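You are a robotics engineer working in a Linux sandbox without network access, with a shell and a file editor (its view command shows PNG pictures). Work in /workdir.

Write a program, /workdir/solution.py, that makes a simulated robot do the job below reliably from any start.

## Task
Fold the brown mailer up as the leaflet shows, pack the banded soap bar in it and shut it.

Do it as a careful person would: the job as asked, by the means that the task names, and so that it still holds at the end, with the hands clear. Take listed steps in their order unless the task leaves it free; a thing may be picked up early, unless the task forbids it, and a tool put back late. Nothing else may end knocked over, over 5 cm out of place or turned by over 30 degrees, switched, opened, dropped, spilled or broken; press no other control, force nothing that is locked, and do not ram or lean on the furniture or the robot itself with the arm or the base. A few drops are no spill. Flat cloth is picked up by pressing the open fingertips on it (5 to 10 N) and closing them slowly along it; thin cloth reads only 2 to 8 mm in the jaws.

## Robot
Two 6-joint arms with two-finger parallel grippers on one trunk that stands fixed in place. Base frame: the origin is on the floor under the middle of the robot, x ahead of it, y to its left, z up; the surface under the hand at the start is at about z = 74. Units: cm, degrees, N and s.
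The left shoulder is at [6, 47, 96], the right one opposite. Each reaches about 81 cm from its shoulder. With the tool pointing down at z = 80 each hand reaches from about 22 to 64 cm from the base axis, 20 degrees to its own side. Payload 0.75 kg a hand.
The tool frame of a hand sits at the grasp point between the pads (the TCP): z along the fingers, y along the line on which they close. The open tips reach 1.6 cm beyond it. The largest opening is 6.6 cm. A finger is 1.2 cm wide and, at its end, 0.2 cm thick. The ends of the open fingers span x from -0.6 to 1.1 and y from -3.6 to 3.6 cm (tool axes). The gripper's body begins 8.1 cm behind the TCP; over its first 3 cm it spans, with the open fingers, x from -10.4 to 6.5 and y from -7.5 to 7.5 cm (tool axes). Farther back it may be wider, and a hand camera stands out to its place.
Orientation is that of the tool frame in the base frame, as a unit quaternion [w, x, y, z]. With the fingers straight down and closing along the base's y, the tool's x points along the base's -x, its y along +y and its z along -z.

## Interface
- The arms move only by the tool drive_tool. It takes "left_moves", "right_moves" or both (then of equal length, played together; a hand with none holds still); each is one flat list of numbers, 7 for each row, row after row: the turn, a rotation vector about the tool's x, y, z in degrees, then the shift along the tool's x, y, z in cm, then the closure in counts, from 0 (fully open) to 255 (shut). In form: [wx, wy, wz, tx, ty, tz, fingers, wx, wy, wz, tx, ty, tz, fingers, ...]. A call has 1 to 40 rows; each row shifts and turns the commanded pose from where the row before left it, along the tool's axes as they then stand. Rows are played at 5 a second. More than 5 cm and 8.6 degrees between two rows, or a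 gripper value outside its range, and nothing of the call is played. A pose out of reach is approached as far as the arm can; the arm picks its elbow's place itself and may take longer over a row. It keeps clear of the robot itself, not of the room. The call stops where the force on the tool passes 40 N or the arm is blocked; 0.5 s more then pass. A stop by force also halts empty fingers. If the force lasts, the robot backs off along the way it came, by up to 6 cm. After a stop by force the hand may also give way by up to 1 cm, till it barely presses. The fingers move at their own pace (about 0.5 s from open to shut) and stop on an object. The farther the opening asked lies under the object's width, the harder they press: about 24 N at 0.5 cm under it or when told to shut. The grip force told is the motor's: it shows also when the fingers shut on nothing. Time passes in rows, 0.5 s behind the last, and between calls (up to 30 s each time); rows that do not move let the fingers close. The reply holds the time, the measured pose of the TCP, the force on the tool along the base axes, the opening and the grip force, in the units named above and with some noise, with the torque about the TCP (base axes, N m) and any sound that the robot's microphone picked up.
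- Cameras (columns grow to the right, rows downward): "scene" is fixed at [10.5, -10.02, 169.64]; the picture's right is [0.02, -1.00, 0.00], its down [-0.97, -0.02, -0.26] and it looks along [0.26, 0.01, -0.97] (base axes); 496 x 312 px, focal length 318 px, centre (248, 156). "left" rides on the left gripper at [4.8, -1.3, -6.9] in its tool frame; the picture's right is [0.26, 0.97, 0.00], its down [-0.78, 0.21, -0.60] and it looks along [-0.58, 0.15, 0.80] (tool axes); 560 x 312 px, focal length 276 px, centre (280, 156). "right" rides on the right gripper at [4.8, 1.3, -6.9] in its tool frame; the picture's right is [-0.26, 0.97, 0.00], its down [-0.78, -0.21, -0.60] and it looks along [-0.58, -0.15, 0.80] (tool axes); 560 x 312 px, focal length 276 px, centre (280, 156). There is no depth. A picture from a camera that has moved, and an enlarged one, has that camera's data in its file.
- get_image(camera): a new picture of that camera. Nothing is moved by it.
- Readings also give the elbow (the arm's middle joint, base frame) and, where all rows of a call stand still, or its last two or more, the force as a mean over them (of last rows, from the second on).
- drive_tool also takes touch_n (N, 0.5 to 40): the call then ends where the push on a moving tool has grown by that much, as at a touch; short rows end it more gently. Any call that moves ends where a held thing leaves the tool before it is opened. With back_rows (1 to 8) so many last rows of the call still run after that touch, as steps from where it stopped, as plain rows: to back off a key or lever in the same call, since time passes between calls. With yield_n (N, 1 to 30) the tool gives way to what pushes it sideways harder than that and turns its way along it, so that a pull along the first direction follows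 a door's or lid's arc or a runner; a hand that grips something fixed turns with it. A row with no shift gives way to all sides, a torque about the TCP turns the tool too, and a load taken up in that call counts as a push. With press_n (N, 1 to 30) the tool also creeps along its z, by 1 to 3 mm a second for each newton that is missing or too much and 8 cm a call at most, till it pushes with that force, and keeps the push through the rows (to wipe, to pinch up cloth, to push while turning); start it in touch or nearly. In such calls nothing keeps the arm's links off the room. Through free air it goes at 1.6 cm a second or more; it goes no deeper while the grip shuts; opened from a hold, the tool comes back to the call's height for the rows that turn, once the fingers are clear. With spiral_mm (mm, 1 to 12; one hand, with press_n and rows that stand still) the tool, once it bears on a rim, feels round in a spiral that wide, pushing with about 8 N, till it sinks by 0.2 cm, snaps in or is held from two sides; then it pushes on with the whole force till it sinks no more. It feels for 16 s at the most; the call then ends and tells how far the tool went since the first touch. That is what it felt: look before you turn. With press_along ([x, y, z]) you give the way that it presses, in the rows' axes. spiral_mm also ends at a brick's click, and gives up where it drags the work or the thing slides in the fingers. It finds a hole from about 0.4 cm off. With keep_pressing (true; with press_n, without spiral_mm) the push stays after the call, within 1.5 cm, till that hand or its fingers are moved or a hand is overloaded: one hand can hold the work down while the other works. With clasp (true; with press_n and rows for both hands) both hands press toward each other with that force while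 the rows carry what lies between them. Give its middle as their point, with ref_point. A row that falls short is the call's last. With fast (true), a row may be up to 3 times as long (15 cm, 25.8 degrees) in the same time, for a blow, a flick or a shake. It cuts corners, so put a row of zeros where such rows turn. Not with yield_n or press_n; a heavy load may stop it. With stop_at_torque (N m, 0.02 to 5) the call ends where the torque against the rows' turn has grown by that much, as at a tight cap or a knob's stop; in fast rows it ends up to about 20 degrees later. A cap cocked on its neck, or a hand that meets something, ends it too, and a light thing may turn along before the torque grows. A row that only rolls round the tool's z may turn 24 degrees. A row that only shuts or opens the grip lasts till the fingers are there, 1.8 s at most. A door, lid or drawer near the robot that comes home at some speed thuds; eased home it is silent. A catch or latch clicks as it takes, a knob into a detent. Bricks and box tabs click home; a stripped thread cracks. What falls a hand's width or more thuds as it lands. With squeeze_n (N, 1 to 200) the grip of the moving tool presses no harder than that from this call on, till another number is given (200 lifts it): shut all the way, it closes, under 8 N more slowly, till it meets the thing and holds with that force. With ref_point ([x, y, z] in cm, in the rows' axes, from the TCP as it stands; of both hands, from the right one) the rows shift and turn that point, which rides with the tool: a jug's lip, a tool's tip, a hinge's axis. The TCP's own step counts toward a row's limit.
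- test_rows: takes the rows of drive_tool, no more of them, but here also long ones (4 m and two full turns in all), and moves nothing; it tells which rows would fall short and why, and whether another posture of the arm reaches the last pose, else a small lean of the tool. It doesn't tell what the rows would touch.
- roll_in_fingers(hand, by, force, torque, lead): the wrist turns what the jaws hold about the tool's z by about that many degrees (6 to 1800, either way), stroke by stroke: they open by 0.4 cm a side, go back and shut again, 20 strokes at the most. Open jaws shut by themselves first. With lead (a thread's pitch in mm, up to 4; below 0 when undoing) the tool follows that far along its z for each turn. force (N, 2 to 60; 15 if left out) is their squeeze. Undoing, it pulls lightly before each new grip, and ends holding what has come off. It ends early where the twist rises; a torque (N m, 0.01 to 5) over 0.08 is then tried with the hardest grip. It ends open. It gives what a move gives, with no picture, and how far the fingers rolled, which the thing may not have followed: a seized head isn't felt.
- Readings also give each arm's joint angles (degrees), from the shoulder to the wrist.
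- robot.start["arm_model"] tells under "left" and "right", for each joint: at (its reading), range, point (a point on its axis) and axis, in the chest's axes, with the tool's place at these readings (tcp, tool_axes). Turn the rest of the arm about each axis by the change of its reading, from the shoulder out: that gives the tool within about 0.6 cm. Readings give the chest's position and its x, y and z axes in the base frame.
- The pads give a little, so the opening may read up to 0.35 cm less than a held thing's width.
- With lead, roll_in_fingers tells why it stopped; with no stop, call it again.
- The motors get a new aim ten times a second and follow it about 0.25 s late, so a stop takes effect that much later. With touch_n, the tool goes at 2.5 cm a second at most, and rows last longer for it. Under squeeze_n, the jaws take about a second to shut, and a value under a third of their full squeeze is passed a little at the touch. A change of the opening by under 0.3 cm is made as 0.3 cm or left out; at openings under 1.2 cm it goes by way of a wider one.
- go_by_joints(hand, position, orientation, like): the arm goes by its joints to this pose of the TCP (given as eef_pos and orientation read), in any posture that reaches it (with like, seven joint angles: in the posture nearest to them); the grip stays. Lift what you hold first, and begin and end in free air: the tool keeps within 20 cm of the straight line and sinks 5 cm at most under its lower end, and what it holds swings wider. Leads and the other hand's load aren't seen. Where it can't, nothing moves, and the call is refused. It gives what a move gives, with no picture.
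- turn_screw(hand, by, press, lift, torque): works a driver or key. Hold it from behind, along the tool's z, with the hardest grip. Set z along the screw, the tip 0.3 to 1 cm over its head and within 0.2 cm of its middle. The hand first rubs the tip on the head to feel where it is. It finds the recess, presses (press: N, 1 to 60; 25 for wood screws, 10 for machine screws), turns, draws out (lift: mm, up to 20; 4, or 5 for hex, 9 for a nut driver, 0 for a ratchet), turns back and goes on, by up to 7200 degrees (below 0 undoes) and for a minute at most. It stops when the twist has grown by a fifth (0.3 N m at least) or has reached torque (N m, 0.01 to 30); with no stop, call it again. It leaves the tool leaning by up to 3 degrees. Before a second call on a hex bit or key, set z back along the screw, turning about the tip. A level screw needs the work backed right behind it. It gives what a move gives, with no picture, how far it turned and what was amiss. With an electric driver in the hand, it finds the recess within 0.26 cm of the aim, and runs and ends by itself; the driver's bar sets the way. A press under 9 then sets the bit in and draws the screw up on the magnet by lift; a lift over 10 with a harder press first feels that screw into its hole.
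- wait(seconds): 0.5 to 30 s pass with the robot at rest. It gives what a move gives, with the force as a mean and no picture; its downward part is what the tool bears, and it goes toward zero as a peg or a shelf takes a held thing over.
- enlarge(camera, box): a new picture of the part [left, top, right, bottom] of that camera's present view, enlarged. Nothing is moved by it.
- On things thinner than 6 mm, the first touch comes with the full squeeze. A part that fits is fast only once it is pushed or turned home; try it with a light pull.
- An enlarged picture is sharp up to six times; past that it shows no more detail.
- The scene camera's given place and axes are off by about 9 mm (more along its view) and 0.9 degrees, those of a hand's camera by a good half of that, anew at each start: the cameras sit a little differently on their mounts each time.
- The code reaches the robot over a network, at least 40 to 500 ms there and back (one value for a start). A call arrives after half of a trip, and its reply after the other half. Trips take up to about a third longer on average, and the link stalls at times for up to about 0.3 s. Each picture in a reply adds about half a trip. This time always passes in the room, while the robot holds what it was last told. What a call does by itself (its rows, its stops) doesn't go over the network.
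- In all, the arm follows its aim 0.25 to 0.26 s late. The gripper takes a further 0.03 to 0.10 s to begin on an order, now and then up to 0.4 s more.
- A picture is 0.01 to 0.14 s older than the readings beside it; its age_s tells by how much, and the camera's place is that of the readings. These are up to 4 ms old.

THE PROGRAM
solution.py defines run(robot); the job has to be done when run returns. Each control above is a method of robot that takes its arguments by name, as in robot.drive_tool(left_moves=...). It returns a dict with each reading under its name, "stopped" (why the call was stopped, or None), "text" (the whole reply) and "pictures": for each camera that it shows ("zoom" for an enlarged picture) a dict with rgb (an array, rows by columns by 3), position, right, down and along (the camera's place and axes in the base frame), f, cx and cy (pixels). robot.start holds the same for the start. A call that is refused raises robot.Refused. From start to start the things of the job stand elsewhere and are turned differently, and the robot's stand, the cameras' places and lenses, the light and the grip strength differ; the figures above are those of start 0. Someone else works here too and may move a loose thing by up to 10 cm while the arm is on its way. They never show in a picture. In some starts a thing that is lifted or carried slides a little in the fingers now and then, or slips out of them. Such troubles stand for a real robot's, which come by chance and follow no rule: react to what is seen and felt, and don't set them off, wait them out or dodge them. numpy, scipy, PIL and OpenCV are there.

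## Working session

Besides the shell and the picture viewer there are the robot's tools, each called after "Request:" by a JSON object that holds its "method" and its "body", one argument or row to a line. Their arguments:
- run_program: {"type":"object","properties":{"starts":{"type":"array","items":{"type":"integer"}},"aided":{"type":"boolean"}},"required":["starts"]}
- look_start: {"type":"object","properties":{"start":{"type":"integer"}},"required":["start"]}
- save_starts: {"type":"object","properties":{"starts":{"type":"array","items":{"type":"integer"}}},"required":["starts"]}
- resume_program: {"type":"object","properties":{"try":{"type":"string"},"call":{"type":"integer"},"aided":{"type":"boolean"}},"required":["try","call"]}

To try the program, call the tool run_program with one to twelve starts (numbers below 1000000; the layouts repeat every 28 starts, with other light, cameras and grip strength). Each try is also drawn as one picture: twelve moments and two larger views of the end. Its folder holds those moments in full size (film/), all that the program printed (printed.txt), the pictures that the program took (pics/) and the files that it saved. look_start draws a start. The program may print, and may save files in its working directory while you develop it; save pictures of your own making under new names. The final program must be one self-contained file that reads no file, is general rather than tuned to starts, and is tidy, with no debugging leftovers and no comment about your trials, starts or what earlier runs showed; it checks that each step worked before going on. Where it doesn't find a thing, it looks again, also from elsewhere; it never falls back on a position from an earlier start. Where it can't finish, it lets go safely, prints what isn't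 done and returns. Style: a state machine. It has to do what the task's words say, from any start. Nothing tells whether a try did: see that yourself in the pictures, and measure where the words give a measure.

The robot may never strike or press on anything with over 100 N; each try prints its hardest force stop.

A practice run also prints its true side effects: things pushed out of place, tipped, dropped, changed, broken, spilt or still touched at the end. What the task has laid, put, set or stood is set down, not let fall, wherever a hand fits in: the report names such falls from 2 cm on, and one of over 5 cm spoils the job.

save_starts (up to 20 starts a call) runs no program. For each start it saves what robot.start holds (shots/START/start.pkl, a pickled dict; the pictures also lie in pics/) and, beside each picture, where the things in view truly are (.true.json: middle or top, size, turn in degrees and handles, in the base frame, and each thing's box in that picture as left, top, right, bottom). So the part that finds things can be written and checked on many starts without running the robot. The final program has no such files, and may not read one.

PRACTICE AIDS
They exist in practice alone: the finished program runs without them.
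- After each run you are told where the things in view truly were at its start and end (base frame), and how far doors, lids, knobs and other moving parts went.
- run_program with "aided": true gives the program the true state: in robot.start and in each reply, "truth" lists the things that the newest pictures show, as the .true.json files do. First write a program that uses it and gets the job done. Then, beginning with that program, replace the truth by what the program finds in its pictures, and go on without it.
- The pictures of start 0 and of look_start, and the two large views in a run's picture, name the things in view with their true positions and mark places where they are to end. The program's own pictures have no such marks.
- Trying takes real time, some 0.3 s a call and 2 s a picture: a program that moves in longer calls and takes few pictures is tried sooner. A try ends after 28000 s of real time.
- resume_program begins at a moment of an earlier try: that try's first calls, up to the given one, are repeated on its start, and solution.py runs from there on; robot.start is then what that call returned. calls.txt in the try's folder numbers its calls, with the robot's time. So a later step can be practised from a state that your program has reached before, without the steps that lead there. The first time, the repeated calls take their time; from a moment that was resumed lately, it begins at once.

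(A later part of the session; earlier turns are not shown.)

```bash
cd /workdir; for s in 1 7; do echo "## $s"; sed -n '/^== 4 /,/^TROUBLE/p' runs/085_start$s/out.txt | grep -v confirm | cut -c1-175 | head -22; done; echo "## 10"; sed -n '/^== 8 /,/^== 9/p' runs/085_start10/out.txt | grep -v confirm | cut -c1-175
```

```text
## 1
== 4 crease the back wall 
  .13 pressed l miss [-1.7 -1.6  1.3] F [-5  5 17] gap 0.0 | [-0.  0.  1.]  back=152 front=70 Lbe=-42 lid=7 Rbe=-42
[14] look 442s [35.8  0.7  9.2] fit 0.93 back=91 front=70 Lbe=-20 lid=7 Rbe=-19 | off [ 0.1 -0.1 -0.8]  
== 5 fold the left ears in 
  .15 left back ear l miss [ 0.1 -0.1  0.1] F [ 0  0 -2] gap 0.0 | [0.1 0.3 0.8]  back=83 front=70 Lbe=138 lid=7 Rbe=-20
  .16 left front ear l miss [-0.  -0.5  0.2] F [ 4 -5  0] gap 0.0 | [-0.   0.2  0.8]  back=83 front=70 Lbe=80 Lfe=151 lid=7 Rbe=-20
[17] look 535s [35.7  0.6  8.9] fit 0.93 back=83 front=70 Lbe=82 Lfe=83 lid=7 Rbe=-20 | off [ 0.1 -0.1 -0.2]  
== 6 fold the right ears in 
  .18 right back ear r miss [-1.7  1.  -0.7] F [-2 -1  0] gap 0.0 | [-0.2  0.1  0.2]  back=86 front=70 Lbe=80 Lfe=87 lid=5 Rbe=137
  .19 right front ear r miss [-0.6  0.4  0.2] F [-6 -7 -1] gap 0.0 | [0.1 0.3 2.2]  back=84 front=69 Lbe=80 Lfe=87 lid=5 Rbe=70 Rfe=154
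[20] look 619s [35.8  1.  10.8] fit 0.94 back=84 front=69 Lbe=82 Lfe=81 lid=6 Rbe=87 Rfe=96 | off [ 0.2 -0.  -0.2]  Lfe-6 Rfe+7
== 7 raise the left wall 
  .21 under l miss [-0.4 -0.1 -0.2] F [ 0 -1 -3] gap 6.6 r miss [0.2 0.  0. ] F [ 2  3 -1] gap 0.19 | [ 0.1 -0.1  0.2] TILT 13 back=83 front=79 Lbe=79 Lfe=87 lid=5 Rbe=70 Rfe=
  .22 raised l miss [0.7 0.2 0.2] F [ 3 -1 -1] gap 6.6 | [0.1 0.  0.2]  back=82 front=87 Lbe=90 Lfe=90 Li=12 Lo=90 Lt=15 lid=5 Rbe=70 Rfe=89
[23] look 677s [35.9  1.  11.4] fit 0.87 back=82 front=79 Lbe=85 Lfe=74 Li=17 Lo=37 Lt=12 lid=7 Rbe=86 Rfe=98 | off [ 0.1  0.  -0.6]  Lfe-14 Lbe+6 Lo-12 Lt+8 Li+16 Rfe+9
== 8 roll the left wall in 
  .24 squeezed l miss [-0.1 -0.4  0.2] F [ 5 -9  2] gap 0.84 | [ 0.4 -0.3  1.6]  back=77 front=87 Lbe=90 Lfe=90 Li=123 Lo=90 Lt=55 Lw=10 lid=5 Rbe=70 Rfe=89
  .25 latched l miss [ 0.1 -0.   0. ] F [ 1 -3  2] gap 0.81 | [ 0.4 -0.3  0.6]  back=79 front=87 Lbe=90 Lfe=90 Li=120 Lo=90 Lt=59 Lw=10 lid=5 Rbe=70 Rfe=89
  .26 squeezed l miss [-0.2 -0.3 -0.5] F [ 3 -8 -2] gap 0.81 | [ 0.3 -0.2  1.6]  back=80 front=87 Lbe=90 Lfe=90 Li=121 Lo=90 Lt=58 Lw=10 lid=5 Rbe=70 Rfe=89
  .27 latched l miss [ 0. -0.  0.] F [-3  7  0] gap 0.81 | [ 0.4 -0.3  1.6]  back=80 front=87 Lbe=90 Lfe=90 Li=118 Lo=90 Lt=61 Lw=10 lid=5 Rbe=70 Rfe=89
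  .28 squeezed l miss [-0.3 -0.3 -0.5] F [  6 -12  -3] gap 0.81 | [ 0.3 -0.1  1.6]  back=80 front=87 Lbe=90 Lfe=90 Li=121 Lo=90 Lt=58 Lw=10 lid=5 Rbe=70 Rfe=89
  .29 latched l miss [ 0.1 -0.   0. ] F [ 4 -7  1] gap 0.81 | [ 0.4 -0.2  1.6]  back=80 front=87 Lbe=90 Lfe=90 Li=118 Lo=90 Lt=62 Lw=10 lid=5 Rbe=70 Rfe=89
## 7
== 4 crease the back wall 
  .12 pressed l miss [-1.7 -1.7  1.5] F [ 4 -8 18] gap 0.0 | [0.  0.2 0.8]  back=150 front=74 Lbe=-37 lid=8 Rbe=-37
[13] look 419s [34.6 -4.5 10.4] fit 0.96 back=90 front=74 Lbe=-18 lid=7 Rbe=-18 | off [-0.1 -0.1 -0.9]  
== 5 fold the left ears in 
  .14 left back ear l miss [ 0.2 -0.2  0.2] F [-2  2 -1] gap 0.0 | [0.2 0.3 0.9]  back=82 front=74 Lbe=142 lid=7 Rbe=-18
  .15 left front ear l miss [-0.4 -0.3  0.1] F [ 1  0 -2] gap 0.0 | [0.2 0.2 0.9]  back=82 front=72 Lbe=83 Lfe=155 lid=7 Rbe=-18
[16] look 513s [34.6 -4.6 10.3] fit 0.98 back=82 front=72 Lbe=86 Lfe=79 lid=7 Rbe=-18 | off [ 0.  -0.1  0. ]  Lfe-11
== 6 fold the right ears in 
[17] look 546s [35.3 -3.3  9.9] fit 0.97 back=81 front=81 Lbe=86 Lfe=75 lid=7 Rbe=-19 | off [-0.  -0.2 -0.3]  Lfe-15
  .18 right back ear r miss [-2.1  1.  -1. ] F [ 2  2 -2] gap 0.0 | [ 0.  -0.   0.3]  back=85 front=80 Lbe=82 Lfe=90 lid=5 Rbe=131
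  .19 right front ear r miss [-0.7  0.3 -0. ] F [-5 -6  1] gap 0.0 | [0.  0.1 0.3]  back=79 front=73 Lbe=82 Lfe=90 lid=5 Rbe=70 Rfe=150
[20] look 636s [35.3 -3.2 10.1] fit 0.97 back=78 front=73 Lbe=85 Lfe=71 lid=6 Rbe=87 Rfe=91 | off [ 0.  -0.1 -0.1]  Lfe-19 Rbe+17
== 7 raise the left wall 
  .21 under l miss [-0.1 -0.1 -0. ] F [ 1  0 -2] gap 6.59 r miss [-0.1 -0.  -0.1] F [ 0  0 -2] gap 0.18 | [-0.2 -0.1  1.1] TILT 13 back=79 front=80 Lbe=82 Lfe=90 lid=5 Rbe=70 
  .22 raised l miss [0.4 0.2 0.1] F [-5  6  0] gap 6.59 | [-0.   0.1  1.1]  back=79 front=87 Lbe=90 Lfe=90 Li=12 Lo=90 Lt=20 lid=5 Rbe=70 Rfe=87
[23] look 695s [35.2 -3.1 11. ] fit 0.92 back=79 front=82 Lbe=81 Lfe=69 Lo=52 lid=6 Rbe=81 Rfe=92 | off [-0.  -0.1 -0.3]  Lfe-21 Lt-8 Rbe+11
== 8 roll the left wall in 
   !! 755.3 {'stopped': 'stopped in row 4 (left hand): the held thing left the tool; the commanded pose is now the measured one', 'stopped in row 4 (left hand)': 'the held thi
  .24 squeezed l miss [ 0.3  0.1 -0.2] F [ 3 -3  5] gap 0.8 | [-0.2 -0.1  2.3]  back=79 front=88 Lbe=90 Lfe=90 Li=120 Lo=90 Lt=59 Lw=9 lid=5 Rbe=70 Rfe=87
  .25 latched l miss [0. 0. 0.] F [-3  5 10] gap 0.83 | [-0.3  0.   2.3]  back=80 front=88 Lbe=90 Lfe=90 Li=118 Lo=90 Lt=61 Lw=9 lid=5 Rbe=70 Rfe=87
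  .26 squeezed l miss [-0.1  0.4 -1.4] F [ 2 -5 -8] gap 0.81 | [-0.4  0.3  2.3] TILT 1 back=80 front=88 Lbe=90 Lfe=90 Li=120 Lo=90 Lt=59 Lw=9 lid=5 Rbe=70 Rfe=87
  .27 latched l miss [ 0. -0. -0.] F [-4  6  8] gap 0.83 | [-0.5  0.2  3.3]  back=81 front=88 Lbe=90 Lfe=90 Li=115 Lo=90 Lt=65 Lw=9 lid=5 Rbe=70 Rfe=87
## 10
== 8 roll the left wall in 
  .24 squeezed l miss [ 0.4 -0.1 -0. ] F [ 2 -5 -1] gap 0.83 | [-0.1 -0.2  2. ]  back=88 front=88 Lbe=90 Lfe=90 Li=111 Lo=90 Lt=69 lid=5 Rbe=70 Rfe=88
   !! 659.6 {'heard': 'click'}
  .25 latched l miss [ 0. -0. -0.] F [-2  1  0] gap 0.83 | [-0.  -0.2  2. ]  back=88 front=88 lid=5 Rbe=70 Rfe=88
[26] look 679s [ 35.6   4.5 -11.5] fit 0.79 back=89 front=89 Rbe=71 Rfe=79 | off [0.  0.1 0.1]  
== 9 raise the right wall 
```

```bash
cd /workdir; echo "## 4"; sed -n '1,/try 2/p' runs/085_start4/out.txt | grep -v confirm | cut -c1-150; echo "## 3"; sed -n '/^== 17 /,/^END/p' runs/085_start3/out.txt | cut -c1-170
```

```text
## 4
== 0 find the flat mailer 
   survey [32.92 -5.29 15.88] [32.92 -5.29 15.88] [32.82 -5.4  15.9 ] 9
   survey [32.92 -5.29 15.88] [32.92 -5.29 15.88] [32.82 -5.39 15.89] 9
   calibrated [33.59 -4.7  16.34] 0.38 [ 0.87 -0.07  0.05 -2.99 -2.36 -0.82] [-0.79 -0.95  0.31  5.85  1.01 -1.14]
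TROUBLE find the flat mailer the views of the blank do not agree
== 0 find the flat mailer (try 1)
   survey [32.92 -5.25 15.87] [32.92 -5.25 15.87] [32.82 -5.4  15.88] 11
   survey [32.92 -5.25 15.87] [32.92 -5.25 15.87] [32.81 -5.41 15.88] 11
   calibrated [33.84 -4.59 16.2 ] 0.06 [ 0.64 -0.07 -0.33 -3.06 -2.52 -1.28] [-0.62 -0.13 -0.82  5.93  1.25 -1.02]
   frame off [0.34 0.81 1.2 ]
   edge 24.25
[1] look 199s [33.9 -4.7 16.2] fit 0.96  | off [ 0.1 -0.1 -0. ]  
== 1 lift the front wall 
[2] look 232s [35.9  0.6 12.3] fit 0.99  | off [ 0.1 -0.1 -0.9]  
  .3 pried r miss [ 0.1 -0.2 -0.6] F [-12  -6  -4] gap 5.1 | [ 0.2 -0.2  1.9]  front=14
  .4 pried r miss [ 3.5 -1.3 -0.2] F [ 5  9 -3] gap 4.89 | [ 0.3 -0.1  1.9]  
  .5 pried r miss [ 3.4 -1.3  0. ] F [-1 -1 -2] gap 4.89 | [ 0.3 -0.2  1.9]  
[6] look 298s [36.4  0.5 13.7] fit 0.99  | off [ 0.2 -0.1 -0.5]  
== 1 lift the front wall (try 1)
  .7 pried r miss [-0.1 -0.2 -0.6] F [-10   4  -4] gap 5.12 | [-0.1 -0.1  0.5]  front=13
  .8 pried r miss [ 3.5 -1.3 -0. ] F [-2 -6 -2] gap 4.89 | [ 0.  -0.1  1.5]  
  .9 pried r miss [ 3.2 -1.4 -0.2] F [-3 -2 -2] gap 4.89 | [ 0.  -0.1  1.5]  
[10] look 354s [36.5  0.5 14.4] fit 0.99  | off [ 0.1 -0.1 -0.8]  
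== 1 lift the front wall (try 2)
## 3
== 17 bring the lid forward 
   !! 1140.6 {'stopped': 'stopped in row 3 (left hand): the force on the tool passed its limit at 40 N (the readings are from after the stop); the commanded pose is now t
TROUBLE bring the lid forward stopped in row 3 (left hand): the force on the tool passed its limit at 40 N (the readings are from after the stop); the commanded pose is n
  .48 trouble  | [ 0.3 -0.6  0.8]  back=90 front=90 Lw=92 lid=-43
[49] look 1156s [33.8 -2.6  2.3] fit 0.92 back=89 front=89 Lw=97 lid=-41 Rw=97 tuck=66 | off [ 0.1  0.  -0.3]  Lw+5
== 17 bring the lid forward (try 1)
   confirm [-0.02  0.14 -0.18] 0.9
[50] look 1187s [32.4 -1.3  1.1] fit 0.94 back=89 front=89 Lw=99 lid=-40 Rw=96 tuck=66 | off [ 0.   0.  -0.4]  Lw+7
   confirm [ 0.03 -0.05 -0.09] 0.98
  .51 lowered r miss [-0.  -0.5 -0.6] F [ 0 -2 -2] gap 0.0 | [-0.1 -0.  -0.6]  Lbe=90 Lfe=90 Li=85 Lo=90 Lt=94 Lw=92 lid=60 Rw=93 tuck=66
[52] look 1232s [32.3 -1.3  0.8] fit 0.94 back=89 front=89 Lw=97 lid=30 Rw=101 tuck=66 | off [0.  0.1 0.2]  Lw+5 Lt-13 Li+14 Rw+9
== 18 shut the lid 
   confirm [ 0.04 -0.07  0.01] 0.91
  .53 tucked r miss [-0.4  0.1 -0.2] F [-2  2 -1] gap 3.47 | [-0.  -0.1 -0.2]  back=90 front=90 Lbe=90 Lfe=90 Li=86 Lo=90 Lt=93 Lw=92 lid=59 Rw=93 tuck=112
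  .54 74 r miss [-0.6  0.1 -0.1] F [0 2 0] gap 6.59 | [-0.2  6.4  0.8] TILT 10 front=90 Lw=92 lid=82 Rw=92 tuck=97
  .55 pressed r miss [-0.3  0.2  0.5] F [ 1  2 17] gap 6.55 | [-0.1  6.6  0.8] TILT 10 front=89 Lw=92 lid=92 Rw=92 tuck=88
[56] look 1290s [22.9 -3.6 -0.5] fit 0.02 back=89 front=89 Lw=97 lid=90 Rw=101 tuck=55 | off [ -9.6 -23.6  57.9] TILT 51 tuck-33 Lw+5 Lt-14 Li+15 Rw+13
[57] look 1295s [ 29.3  16.1 -22.9] fit 0.35 back=89 front=89 Lw=97 lid=6 Rw=88 tuck=30 | off [  0.5   0.7 -16.4] TILT 68 lid-85 tuck-58 Lw+5 Lt-6 Li+7
[58] look 1301s [ 38.7  13.6 -99.7] fit 0.13 back=89 front=89 Lw=97 lid=-6 Rw=101 tuck=110 | off [  0.7  -1.7 -20.3] TILT 68 lid-97 tuck+22 Lw+5 Lt-6 Li+6 Rw+12
END Lost('the mailer is not seen standing on the table') Traceback (most recent call last):
```

```bash
cd /workdir; ls; wc -l dev/*.py; cat dev/head.txt; cat dev/core.py
```

```text
__pycache__
dev
geo1.py
last.sh
mk.py
mk.sh
mock.py
pics
rect.py
res.py
runs
sheet.py
shots
solution.py
start0
    16 dev/an1.py
    26 dev/an2.py
    42 dev/an3.py
    29 dev/an4.py
    22 dev/an5.py
   107 dev/box.py
    51 dev/coll.py
   386 dev/core.py
    81 dev/dbg.py
    10 dev/e1.py
    28 dev/e10.py
    16 dev/e11.py
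    19 dev/e2.py
    12 dev/e3.py
    32 dev/e4.py
    28 dev/e5.py
    21 dev/e6.py
    28 dev/e7.py
    29 dev/e8.py
    20 dev/e9.py
    44 dev/earscan.py
     7 dev/exp.py
    33 dev/kin.py
   112 dev/lib0.py
    14 dev/lk.py
    24 dev/scan.py
   336 dev/see.py
   812 dev/task.py
   594 dev/task_v1.py
    71 dev/vis0.py
  3050 total
"""Fold a mailer up from its flat blank, pack the soap bar in it and shut it.

The hands' cameras first look at the flat blank from all round, which tells where the blank lies and how far the arms
are off their readings. A state machine then goes through the leaflet's steps; after each it fits a model of the
mailer to three pictures, and goes on only when the step is seen done. Units: cm, degrees, N.
"""
import re
from collections import namedtuple
from contextlib import suppress

import cv2
import numpy as np
from scipy import ndimage
from scipy.optimize import least_squares
from scipy.spatial.transform import Rotation

HANDS = ("left", "right")
SIDE = {"left": 1, "right": -1}
TABLE = 74.0
UP = np.array([0.0, 0.0, 1.0])


class Trouble(Exception):
    """A step did not come out as it should; it may be tried again."""


class Lost(Exception):
    """The job cannot go on."""


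# ---------------------------------------------------------------- geometry

def vec(*values):
    return np.array(values, float)


def unit(v):
    v = np.asarray(v, float)
    return v / np.linalg.norm(v)


def cross(a, b):
    return a[..., [1, 2, 0]] * b[..., [2, 0, 1]] - a[..., [2, 0, 1]] * b[..., [1, 2, 0]]


def turn(rotvec):
    """Rotation matrix of a rotation vector given in degrees."""
    x, y, z = rotvec
    size = (x * x + y * y + z * z) ** 0.5
    if size < 1e-9:
        return np.eye(3)
    k = np.array([[0, -z, y], [z, 0, -x], [-y, x, 0]]) / size
    angle = np.radians(size)
    return np.eye(3) + np.sin(angle) * k + (1 - np.cos(angle)) * (k @ k)


def rotvec(R):
    """Rotation vector, in degrees, of a rotation matrix."""
    v = vec(R[2, 1] - R[1, 2], R[0, 2] - R[2, 0], R[1, 0] - R[0, 1]) / 2
    sine, cosine = np.sqrt(v @ v), (R[0, 0] + R[1, 1] + R[2, 2] - 1) / 2
    if cosine < -0.9:
        return np.degrees(Rotation.from_matrix(R).as_rotvec())
    return np.degrees(v * (np.arctan2(sine, cosine) / sine if sine > 1e-9 else 1.0))


def rx(a):
    return turn((a, 0, 0))


def ry(a):
    return turn((0, a, 0))


def rz(a):
    return turn((0, 0, a))


def sin(a):
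    return np.sin(np.radians(a))


def cos(a):
    return np.cos(np.radians(a))


def wrap(a):
    return (a + 180.0) % 360.0 - 180.0


def tool_axes(z, x):
    """Tool frame with the fingers along z and its x axis as near to x as can be."""
    z = unit(z)
    x = np.asarray(x, float)
    x = unit(x - z * (x @ z))
    return np.column_stack([x, cross(z, x), z])


def lean(forward, sideways):
    """Direction of fingers that point down, tipped this far ahead and to the left (degrees)."""
    size = np.hypot(forward, sideways)
    return vec(forward * sin(size) / max(size, 1e-9), sideways * sin(size) / max(size, 1e-9), -cos(size))


def slanted(name, tilt, bearing, roll):
    """Axes of a hand whose fingers lean by `tilt` ahead (bearing 0) or toward the other hand's side (90)."""
    s = SIDE[name]
    return tool_axes(lean(tilt * cos(bearing), -s * tilt * sin(bearing)), (-1, 0, 0)) @ rz(s * roll)


DOWN = tool_axes((0, 0, -1), (-1, 0, 0))


# ---------------------------------------------------------------- arms

JOINTS = [0, 1, 3, 4, 5, 6]
FRICTION = vec(0.15, 0.75, 0.25, 0.15, 0.25, 0.15)       # lag of each joint, degrees
STIFFNESS = vec(43, 265, 227, 10.4, 37, 10.4) * 1.5      # N m / rad
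FULL_GAP = 6.6
OPEN, SHUT = 0, 255
TIP = vec(0.45, 0.0, 1.6)                                # end of the shut fingers, tool axes


def finger_tip(finger, gap=FULL_GAP):
    """End of the pad of the finger on the tool's +y (1) or -y (-1) side."""
    return TIP + vec(0, finger * gap / 2, 0)


def closure(gap):
    return float(np.clip(SHUT * (1 - gap / FULL_GAP), OPEN, SHUT))


class Aim:
    """Where the tool point `at` is to be, the tool's axes, the closure, and the push there (N)."""

    def __init__(self, point, R, grip=None, at=TIP, push=(0, 0, 0)):
        self.point, self.R, self.grip = np.array(point, float), R, grip
        self.at, self.push = np.array(at, float), np.array(push, float)

    @property
    def tcp(self):
        return self.point - self.R @ self.at

    def but(self, shift=(0, 0, 0), **changes):
        fields = dict(point=self.point + shift, R=self.R, grip=self.grip, at=self.at, push=self.push)
        return Aim(**{**fields, **changes})


class Arm:
    """One arm: its kinematics, its calibration, and what it was last told."""

    def __init__(self, name, start):
        model = start["arm_model"][name]
        chest = vec(*start["chest position"])
        self.name = name
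        self.zero = vec(*model["at"])[JOINTS]
        self.limits = np.array(model["range"], float)[JOINTS]
        self.axes = np.array([unit(model["axis"][j]) for j in JOINTS])
        self.points = np.array(model["point"], float)[JOINTS] + chest
        self.home = (vec(*model["tcp"]) + chest, Rotation.from_matrix(np.array(model["tool_axes"]).T).as_matrix())
        self.offsets, self.shift = np.zeros(6), np.zeros(3)     # true angles and base against the readings
        self.bias, self.friction = np.zeros(6), FRICTION.copy()  # what a command has to lead by
        self.read(start)
        self.command = self.chain(self.q)[:2]
        self.aim = Aim(*self.pose(), OPEN, at=(0, 0, 0))
        self.goal = self.q.copy()

    def read(self, reply):
        w, x, y, z = reply[self.name + "_orientation"]
        angles = vec(*reply[self.name + "_joint angles"])[JOINTS]
        self.q = self.solve(vec(*reply[self.name + "_eef_pos"]), Rotation.from_quat([x, y, z, w]).as_matrix(), angles)
        self.gap = reply[self.name + "_finger_gap"]
        self.force = vec(*reply[self.name + "_ft_force"])  #DEV

    def correct(self, offsets, shift):
        self.offsets, self.shift = offsets, shift
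        self.rest()

    def rest(self):
        """Take the place where the hand is for its aim."""
        self.goal, self.aim = self.q.copy(), Aim(*self.pose(), self.aim.grip, at=(0, 0, 0))

    def chain(self, q):
        R, t = np.eye(3), np.zeros(3)
        axes, points = np.empty((6, 3)), np.empty((6, 3))
        for j in range(6):
            axes[j], points[j] = R @ self.axes[j], R @ self.points[j] + t
            R = R @ turn(self.axes[j] * (q[j] - self.zero[j]))
            t = points[j] - R @ self.points[j]
        return R @ self.home[0] + t, R @ self.home[1], axes, points

    def solve(self, p, R, q):
        q = np.array(q, float)
        for _ in range(30):
            p1, R1, axes, points = self.chain(q)
            error = np.concatenate([p - p1, 20 * np.radians(rotvec(R @ R1.T))])
            if error @ error < 1e-5:
                break
            J = np.vstack([cross(axes, p1 - points).T, 20 * axes.T])
            step = np.linalg.solve(J.T @ J + 0.01 * np.eye(6), J.T @ error)
            q += np.degrees(step * min(1.0, 0.4 / max(np.abs(step).max(), 1e-9)))
        return q

    def pose(self, q=None):
        """True pose of the TCP at these joint readings."""
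        p, R = self.chain((self.q if q is None else q) + self.offsets)[:2]
        return p + self.shift, R

    def where(self, at=None):
        p, R = self.pose()
        return p + R @ (self.aim.at if at is None else at)

    def miss(self):
        """From the aim to where its tool point truly is."""
        return self.where() - self.aim.point

    def posture(self, p, R):
        """Rough joint angles for a pose: elbow up, wrist bent downward."""
        wrist = p - 20 * R[:, 2] - self.points[1]
        reach = np.linalg.norm(wrist)
        half = np.degrees(np.arccos(min(reach / 60.6, 1.0)))
        rise = np.degrees(np.arcsin(wrist[2] / reach))
        q = vec(np.degrees(np.arctan2(wrist[1], wrist[0])) * self.axes[0, 2], 78.7 - rise - half, 2 * half + 11.3, 0, 0, 0)
        axes = self.chain(q)[2]
        forearm = unit(axes[3] * np.sign(axes[3] @ wrist))
        under = cross(axes[4], forearm)
        q[3] = np.degrees(np.arctan2(R[:, 2] @ cross(axes[3], under), R[:, 2] @ under))
        q[4] = np.degrees(np.arccos(np.clip(R[:, 2] @ forearm, -1, 1)))
        _, bent, axes, _ = self.chain(q)
        q[5] = rotvec(R @ bent.T) @ axes[5]
        return q

    def readings_for(self, p, R, near=None):
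        seed = self.posture(p - self.shift, R) if near is None else near + self.offsets
        q = self.solve(p - self.shift, R, seed) - self.offsets
        beyond = (q < self.limits[:, 0] + 2) | (q > self.limits[:, 1] - 2)
        if beyond.any() or np.linalg.norm(self.pose(q)[0] - p) > 0.1:
            raise Trouble(f"the {self.name} hand does not reach {np.round(p, 1)}")
        return q

    def reaches(self, aim):
        """Whether the hand gets there with the elbow still bent."""
        try:
            return self.readings_for(aim.tcp, aim.R)[2] > 42
        except Trouble:
            return False

    def give(self, q, at, push):
        """How far the joints yield to their own weight and to a push at a tool point (degrees)."""
        p, R, axes, points = self.chain(q)
        levers = cross(axes, p + R @ at - points) / 100
        sag = cross(axes, p - 10 * R[:, 2] - points)[:, 2] * vec(0, 0.017, 0.02, 0.04, 0.05, 0)
        return np.degrees(levers @ push / STIFFNESS) + sag


class Hands:
    """Both arms, driven along true poses with their friction and sag made up for."""

    def __init__(self, robot):
        self.robot = robot
        self.arms = {name: Arm(name, robot.start) for name in HANDS}
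        for arm in self.arms.values():
            arm.bias = -arm.give(arm.q, TIP, np.zeros(3))
        self.clicks = 0

    def __getitem__(self, name):
        return self.arms[name]

    def take(self, reply):
        self.reply = reply
        self.clicks += "click" in reply.get("heard", "")
        for arm in self.arms.values():
            arm.read(reply)

    def _trace(self, ways, step):
        """Joint readings, tool point, push and closure for every row of the ways."""
        rows = {name: [] for name in ways}
        last = {name: self[name].aim for name in ways}
        q = {name: self[name].goal for name in ways}
        for i in range(max(len(way) for way in ways.values())):
            legs, count = {}, 1
            for name, way in ways.items():
                a, b = last[name], way[min(i, len(way) - 1)]
                b = b.but(grip=a.grip) if b.grip is None else b
                begin, swing = a.tcp + a.R @ b.at, rotvec(a.R.T @ b.R)
                legs[name], last[name] = (a, b, begin, swing), b
                count = max(count, np.linalg.norm(b.point - begin) / step, np.linalg.norm(swing) / min(6.5, 6 * step),
                            np.linalg.norm(b.push - a.push) / 8)
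            count = int(np.ceil(count - 1e-6))
            for name, (a, b, begin, swing) in legs.items():
                for f in np.arange(1, count + 1) / count:
                    R = a.R @ turn(swing * f)
                    q[name] = self[name].readings_for(begin + (b.point - begin) * f - R @ b.at, R, q[name])
                    rows[name].append((q[name], b.at, a.push + (b.push - a.push) * f, a.grip + (b.grip - a.grip) * f))
        return rows, last

    def _shorten(self, commands):
        """The same commands with rows put in wherever one would step too far."""
        short = {name: [] for name in commands}
        last = {name: self[name].command for name in commands}
        for row in zip(*commands.values()):
            steps = {name: (p - last[name][0], rotvec(last[name][1].T @ R), grip) for name, (p, R, grip) in zip(commands, row)}
            count = int(max(max(np.linalg.norm(shift) / 4.8, np.linalg.norm(swing) / 8.4) for shift, swing, _ in steps.values())) + 1
            for name, (shift, swing, grip) in steps.items():
                p, R = last[name]
                short[name] += [(p + shift * f, R @ turn(swing * f), grip) for f in np.arange(1, count + 1) / count]
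                last[name] = short[name][-1][:2]
        return short

    def _play(self, commands, **options):
        """Send commanded poses (p, R, closure), as many for each hand, as rows."""
        commands = self._shorten(commands)
        first, count = 0, len(next(iter(commands.values())))
        while first < count:
            moves, end = {}, min(first + 40, count)
            for name, poses in commands.items():
                (p0, R0), flat = self[name].command, []
                for p, R, grip in poses[first:end]:
                    flat += [*rotvec(R0.T @ R), *(R0.T @ (p - p0)), grip]
                    p0, R0 = p, R
                moves[name + "_moves"] = [float(v) for v in flat]
            self.take(self.robot.drive_tool(**moves, **options))
            slipped = re.search(r"row (\d+).*held thing left", self.reply["stopped"] or "")
            if (self.reply["stopped"] and not slipped) or "out of reach" in self.reply["text"]:
                for name in commands:
                    self[name].rest()
                    self[name].command = self[name].chain(self[name].q)[:2]
                raise Trouble(self.reply["stopped"] or "a pose was out of reach")
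            first = min(first + max(int(slipped[1]), 1), end) if slipped else end
            for name, poses in commands.items():
                self[name].command = poses[first - 1][:2]
            if slipped:
                self.agree(*commands)

    def agree(self, *names):
        """Make the robot's commanded poses the ones kept here, after a move that fell short."""
        for name in names:
            p, R = self[name].command
            x, y, z, w = Rotation.from_matrix(R).as_quat()
            self.take(self.robot.go_by_joints(hand=name, position=[float(v) for v in p], orientation=[float(v) for v in (w, x, y, z)]))

    def _follow(self, rows, last, free, dwell, **options):
        commands, slip = {}, {}
        for name, trace in rows.items():
            arm, poses = self[name], []
            before, slip[name] = arm.q if free else arm.goal, np.zeros(6)
            for q, at, push, grip in trace:
                slip[name] = np.clip(slip[name] + (q - before) / 0.05, -1, 1)
                rest, before = q + arm.bias + arm.give(q, at, push), q
                poses.append((*arm.chain(rest + arm.friction * slip[name])[:2], grip))
            commands[name] = poses + poses[-1:] * dwell + [(*arm.chain(rest)[:2], grip)]
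        self._play(commands, **options)
        for name, trace in rows.items():
            arm = self[name]
            arm.aim, arm.goal = last[name], trace[-1][0]
            if free:
                short = np.clip(arm.goal - arm.q, -1.0, 1.0)
                arm.bias += 0.35 * short
                arm.friction = np.clip(arm.friction + 0.15 * short * slip[name], 0.3 * FRICTION, 2.5 * FRICTION)

    def move(self, ways, step=2.5, free=True, dwell=1, **options):
        """Move each named hand straight through its aims, `step` cm a row. In free air the miss is learnt."""
        ways = {name: [way] if isinstance(way, Aim) else list(way) for name, way in ways.items()}
        self._follow(*self._trace(ways, step), free, dwell, **options)

    def travel(self, ways):
        """Swing each named hand through its aims by the joints."""
        ways = {name: [way] if isinstance(way, Aim) else list(way) for name, way in ways.items()}
        rows, last = {name: [] for name in ways}, {name: self[name].aim for name in ways}
        q = {name: self[name].goal for name in ways}
        for i in range(max(len(way) for way in ways.values())):
            legs, count = {}, 1
            for name, way in ways.items():
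                arm, a, b = self[name], last[name], way[min(i, len(way) - 1)]
                last[name] = b = b.but(grip=a.grip) if b.grip is None else b
                legs[name] = (q[name], arm.readings_for(b.tcp, b.R), a.grip, b)
                q[name] = legs[name][1]
                poses = [arm.chain(v)[:2] for v in np.linspace(*legs[name][:2], 9)]
                for (p0, R0), (p1, R1) in zip(poses, poses[1:]):
                    count = max(count, 8 * np.linalg.norm(p1 - p0) / 3.0, 8 * np.linalg.norm(rotvec(R0.T @ R1)) / 6.5)
            count = int(np.ceil(count))
            for name, (begin, end, grip, b) in legs.items():
                rows[name] += [(begin + (end - begin) * f, b.at, np.zeros(3), grip + (b.grip - grip) * f)
                               for f in np.arange(1, count + 1) / count]
        self._follow(rows, last, True, 1)

    def settle(self, *names, within=0.12):
        """Bring hands that stand in free air onto their aims."""
        for _ in range(6):
            off = [name for name in names if np.linalg.norm(self[name].miss()) > within]
            if not off:
                return
            self.move({name: self[name].aim for name in off})
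```

```bash
cd /workdir; cat dev/box.py; cat dev/dbg.py; cat mk.py
```

```text
# ---------------------------------------------------------------- the mailer

CARD = 0.3


def _panels():
    """name: (parent, a point on its crease, the way out across the crease, outline) on the flat blank."""
    def across(*half):
        return [*half, *[(x, -y) for x, y in half[::-1]]]

    def along(*half):
        return [*half, *[(-x, y) for x, y in half[::-1]]]

    panels = {
        "base": (None, (-5.15, 0), (1, 0), across((-5.15, 8.82), (5.14, 8.82))),
        "front": ("base", (-5.15, 0), (-1, 0), across((-9.9, 0.4), (-10.6, 1.0), (-10.6, 8.55), (-5.15, 8.55))),
        "back": ("base", (5.14, 0), (1, 0), across((5.14, 8.55), (10.65, 8.55))),
        "lid": ("back", (10.65, 0), (1, 0), across((10.65, 7.8), (20.61, 7.8))),
        "tuck": ("lid", (20.61, 0), (1, 0), across((20.61, 7.3), (23.6, 7.3), (24.5, 7.05), (25.2, 6.4), (25.45, 5.5))),
    }
    ear = [(5.5, 8.5), (5.5, 12.95), (5.85, 13.3), (8.85, 13.3), (10.3, 10.7), (10.45, 8.5)]
    wing = [(10.8, 7.72), (10.9, 8.2), (11.4, 9.3), (12.3, 10.35), (13.6, 11.4), (15.25, 12.38), (18.35, 12.38), (20.05, 7.72)]
    for side, s in SIDE.items():
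        for name, parent, crease, outline in (
                ("front ear", "front", 8.5, [(-x, y) for x, y in ear]),
                ("back ear", "back", 8.5, ear),
                ("wing", "lid", 7.72, wing),
                ("outer", "base", 8.82, along((-5.25, 8.82), (-5.25, 14.34))),
                ("top", f"{side} outer", 14.34, along((-4.92, 14.34), (-4.92, 15.01))),
                ("inner", f"{side} top", 15.01, along((-4.89, 15.01), (-4.6, 20.38), (-0.95, 20.38), (-0.9, 20.68)))):
            panels[f"{side} {name}"] = (parent, (0, s * crease), (0, s), [(x, s * y) for x, y in outline])
    return panels


def _rims(spacing=0.5):
    """Points along the panels' edges: which panel, where on the blank, and the way out there."""
    rims = []
    for index, (*_, outline) in enumerate(PANELS.values()):
        corners = np.array([(x, y, 0.0) for x, y in outline])
        sense = np.sign(cross(corners, np.roll(corners, -1, 0))[:, 2].sum())
        for a, b in zip(corners, np.roll(corners, -1, 0)):
            length = np.linalg.norm(b - a)
            if length > 1.0:
                way = unit(b - a)
                rims += [(index, a + way * t, sense * cross(way, UP)) for t in np.linspace(0.3, length - 0.3, int(length / spacing))]
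    return [np.array(column) for column in zip(*rims)]


PANELS = _panels()
RIM_PANEL, RIM_SPOT, RIM_OUT = _rims()
LOCKED = (90.0, 81.0, 99.0)     # outer wall, top and inner wall of a side whose tab is in its slot


def side_folds(side, outer, top, inner):
    return {f"{side} outer": outer, f"{side} top": top, f"{side} inner": inner}


def locked_folds(side):
    return {**side_folds(side, *LOCKED), **dict.fromkeys(("front", "back", f"{side} front ear", f"{side} back ear"), 89.0)}


class Mailer:
    """Where the mailer's base lies, and how far each crease is folded."""

    def __init__(self, x, y, yaw, folds=None):
        self.centre, self.yaw = vec(x, y, TABLE), yaw
        self.folds = {**dict.fromkeys(PANELS, 0.0), **(folds or {})}

    @property
    def place(self):
        return vec(*self.centre[:2], self.yaw)

    def locked(self, panel):
        """Whether a side wall whose tab is in its slot holds this panel fast."""
        return any(panel in locked_folds(side) and side_folds(side, *LOCKED).items() <= self.folds.items() for side in HANDS)

    def frame(self, panel="base", folds=None):
        """Rotation and shift that take points of the flat blank to where that panel has them."""
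        parent, crease, out, _ = PANELS[panel]
        R, t = self.frame(parent, folds) if parent else (rz(self.yaw), self.centre)
        angle = (folds or {}).get(panel, self.folds[panel])
        fold, pivot = turn((out[1] * angle, -out[0] * angle, 0)), vec(*crease, CARD / 2)
        return R @ fold, t + R @ (pivot - fold @ pivot)

    def point(self, x, y, z, panel="base", folds=None):
        R, t = self.frame(panel, folds)
        return t + R @ vec(x, y, z)

    def way(self, x, y, z):
        return rz(self.yaw) @ vec(x, y, z)

    def axes(self, z, x):
        return tool_axes(self.way(*z), self.way(*x))

    def points(self, panels, spots):
        """Where spots of the blank are now, given the numbers of their panels."""
        R, t = map(np.array, zip(*map(self.frame, PANELS)))
        return np.einsum("nij,nj->ni", R[panels], spots) + t[panels]

    def faces(self):
        """Corners of both faces of every panel."""
        for panel, (*_, outline) in PANELS.items():
            R, t = self.frame(panel)
            for z in (0.0, CARD):
                yield np.array([(x, y, z) for x, y in outline]) @ R.T + t

# ---------------------------------------------------------------- development aids
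import pickle, time, base64, zlib, traceback
from PIL import Image
np.set_printoptions(precision=2,suppress=True,linewidth=200,legacy='1.25')
NAMES={'front wall':'front','back wall':'back','lid':'lid','tuck flap':'tuck'}
for _s in HANDS: NAMES.update({f'{_s} outer wall':f'{_s} outer',f'{_s} wall top':f'{_s} top',f'{_s} inner wall':f'{_s} inner',f'{_s} lid wing':f'{_s} wing',f'{_s} front ear':f'{_s} front ear',f'{_s} back ear':f'{_s} back ear'})
def short(k): return k if ' ' not in k else k[0].upper()+''.join(w[0] for w in k.split()[1:])
OUT=open('out.txt','w')
_take0=Hands.take
def _take(h,reply):
    _take0(h,reply); x={k:v for k,v in reply.items() if (not k.startswith(('left','right','chest','text','truth','pictures','clock','stops so')) and v) or 'reach' in k}
    if x: print('   !!',reply['clock'],str(x)[:230],file=OUT,flush=True)
Hands.take=_take
def fl(f):
    lock={s:abs(f.get(f'{s} outer',90)-90)<3 and 76<f.get(f'{s} top',81)<90 and abs(f.get(f'{s} inner',99)-97)<8 for s in HANDS}
    return ' '.join(f'{short(k)}={v:.0f}' for k,v in sorted(f.items()) if abs(v)>2.5 and not(k.split()[0] in HANDS and 'wing' not in k and lock[k.split()[0]] and f.get(k.split()[0]+' top',0)>70))
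_init=View.__init__
def _keep(v,*a): _init(v,*a); v.raw=a
View.__init__=_keep
class Spy:
    def __init__(s,robot): s.r=robot; s.start=robot.start; s.Refused=robot.Refused; s.truth=[]
    def __getattr__(s,k):
        def call(**a):
            r=getattr(s.r,k)(**a); s.truth+=r.get('truth',[]); return r
        return call
class Dev(Job):
    """the job with the truth logged beside it"""
    def __init__(s,robot,state=None):
        robot=Spy(robot); s.n=0; s.things={}; s.frame0=None
        if state:
            s.robot=robot; d=pickle.loads(zlib.decompress(base64.b64decode(state)))
            s.hands=Hands.__new__(Hands); s.hands.robot=robot; s.hands.arms={}; s.hands.clicks=0
            for h,v in d['arms'].items():
                a=Arm.__new__(Arm); a.__dict__.update(v); a.aim=Aim(**v['aim']); s.hands.arms[h]=a
            s.box=Mailer(0,0,0); s.box.__dict__.update(d['box']); s.__dict__.update(d['job']); s.views=[]
            e=s.eyes=Eyes.__new__(Eyes); e.__dict__.update(d['eyes'][0]); e.robot=robot; e.hands=s.hands; e.scene=View.__new__(View); e.scene.__dict__.update(d['eyes'][1]); e.scene.card=np.zeros((312,496))
            return
        Job.__init__(s,robot); robot.truth+=robot.start.get('truth',[])
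    def say(s,*a): print(*a,file=OUT,flush=True)
    def save(s,tag):
        arms={h:{**a.__dict__,'aim':{k:getattr(a.aim,k) for k in('point','R','grip','at','push')}} for h,a in s.hands.arms.items()}
        job={k:v for k,v in s.__dict__.items() if k not in('robot','hands','box','eyes','views')}
        eyes=({k:v for k,v in s.eyes.__dict__.items() if k not in('robot','hands','scene')},{k:getattr(s.eyes.scene,k) for k in('pose','f','middle')})
        s.hands.take(s.robot.wait(seconds=0.5))
        if s.box: open(f'state_{tag}.txt','w').write(f"{s.hands.reply['clock']} "+base64.b64encode(zlib.compress(pickle.dumps(dict(eyes=eyes,arms=arms,box=s.box.__dict__,job=job)))).decode())
    def mine(s,xy,yaw):
        true,est=s.frame0; d=est[2]-true[2]; return vec(*(est[:2]+rz(d)[:2,:2]@(vec(*xy[:2])-true[:2])),yaw+d)
    def fresh(s,last=48):
        T={t['name']:t for t in s.robot.truth[-last:]}; s.things.update({t['name']:t for t in s.robot.truth}); s.robot.truth=[]
        folds={NAMES[k[13:]]:t['now'] for k,t in T.items() if k[13:] in NAMES}; m=T.get('brown mailer'); pl=None
        if m and s.frame0: pl=s.mine(m['centre'],m['yaw']+90); pl[2]=(pl[2]+90)%180-90
        return pl,folds,m and m['tilt']
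    def anchor(s):
        s.fresh(); t=s.things.get('brown mailer')
        if t: true=vec(*t['centre'][:2],(t['yaw']+180)%180-90); s.frame0=(true,s.box.place); s.say('   frame off',s.box.place-true)
    def soap(s):
        s.fresh(); t=s.things.get('banded soap bar')
        return t and s.frame0 and (s.mine(t['centre'],t['yaw']),t['centre'][2],t['tilt'])
    def seen(s,box,fit,parts):
        s.n+=1; pl,folds,tilt=s.fresh()
        pickle.dump(dict(views=[v.raw for v in s.views],expected=(s.box.place,dict(s.box.folds)),parts=parts,seen=(box.place,box.folds),true=(pl,folds)),open(f'look_{s.n:03d}.pkl','wb'))
        err={k:v-folds[k] for k,v in box.folds.items() if k in folds and abs(v-folds[k])>5}
        s.say(f'[{s.n}] look {s.hands.reply["clock"]:.0f}s',box.place.round(1),f'fit {fit:.2f}',fl(box.folds),'| off',None if pl is None else (box.place-pl).round(1),f'TILT {tilt}' if tilt else '',' '.join(f'{short(k)}{v:+.0f}' for k,v in err.items()))
    def note(s,tag,*names,force=False):
        if not s.box: return
        txt=' '.join(f'{n[0]} miss {s.hands[n].miss().round(1)} F {np.round(s.hands[n].force).astype(int)} gap {s.hands[n].gap}' for n in names)
        if QUIET and not force: return s.say('  .',tag,txt)
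        s.n+=1; v=s.eyes.scene_view(s.box.point(3,0,4),15); Image.fromarray(v.raw[0]['rgb']).save(f'v_{s.n:03d}_{tag}.png'); pl,folds,tilt=s.fresh(16)
        s.say(f'  .{s.n}',tag,txt,'|',None if pl is None else (pl-s.box.place).round(1),f'TILT {tilt}' if tilt else '',fl(folds))
def run(robot):
    job,index,tries=Dev(robot,STATE),FIRST,0
    if STATE and index in(12,): job.look('lid')
    try:
        while index<=LAST and tries<TRIES:
            job.say('==',index,STATES[index].task,f'(try {tries})' if tries else '')
            index,tries=(index+1,0) if attempt(job,STATES[index]) else (index,tries+1)
            job.save(f'{index}'+'abcd'[:tries])
    except (Lost,Trouble,robot.Refused) as trouble:
        job.say('END',repr(trouble),traceback.format_exc()[-600:])
    job.say('RESULT',index,f'{job.hands.reply["clock"]:.0f}s')
#!/usr/bin/env python3
"""mk.py final | mk.py [RUN:STATE [LAST]]  -> solution.py   (Q=1: no pictures at notes)"""
import sys,os,glob,py_compile,re
os.chdir('/workdir'); state=None; first=0; last=18
src=''.join(open(f'dev/{f}.py').read() for f in('core','box','see','task'))
if sys.argv[1:]==['final']:
    src=open('dev/head.txt').read()+''.join(l for l in src.splitlines(True) if '#DEV' not in l)
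else:
    if len(sys.argv)>1 and ':' in sys.argv[1]:
        r,st=sys.argv[1].split(':'); d=glob.glob(f'runs/{r}*')[0]; clock,state=open(f'{d}/state_{st}.txt').read().split(); first=int(re.match(r'\d+',st)[0])
        c=min((abs(float(l.split()[1])-float(clock)),int(l.split()[0])) for l in open(f'{d}/calls.txt') if l.split()[3]=='wait')
        print('resume',d,'call',c)
    if len(sys.argv)>2: last=int(sys.argv[2])
    src+=open('dev/dbg.py').read()+f'FIRST,LAST={first},{last}\nSTATE={state!r}\nQUIET={bool(os.environ.get("Q"))}\n'
open('solution.py','w').write(src); py_compile.compile('solution.py')
```

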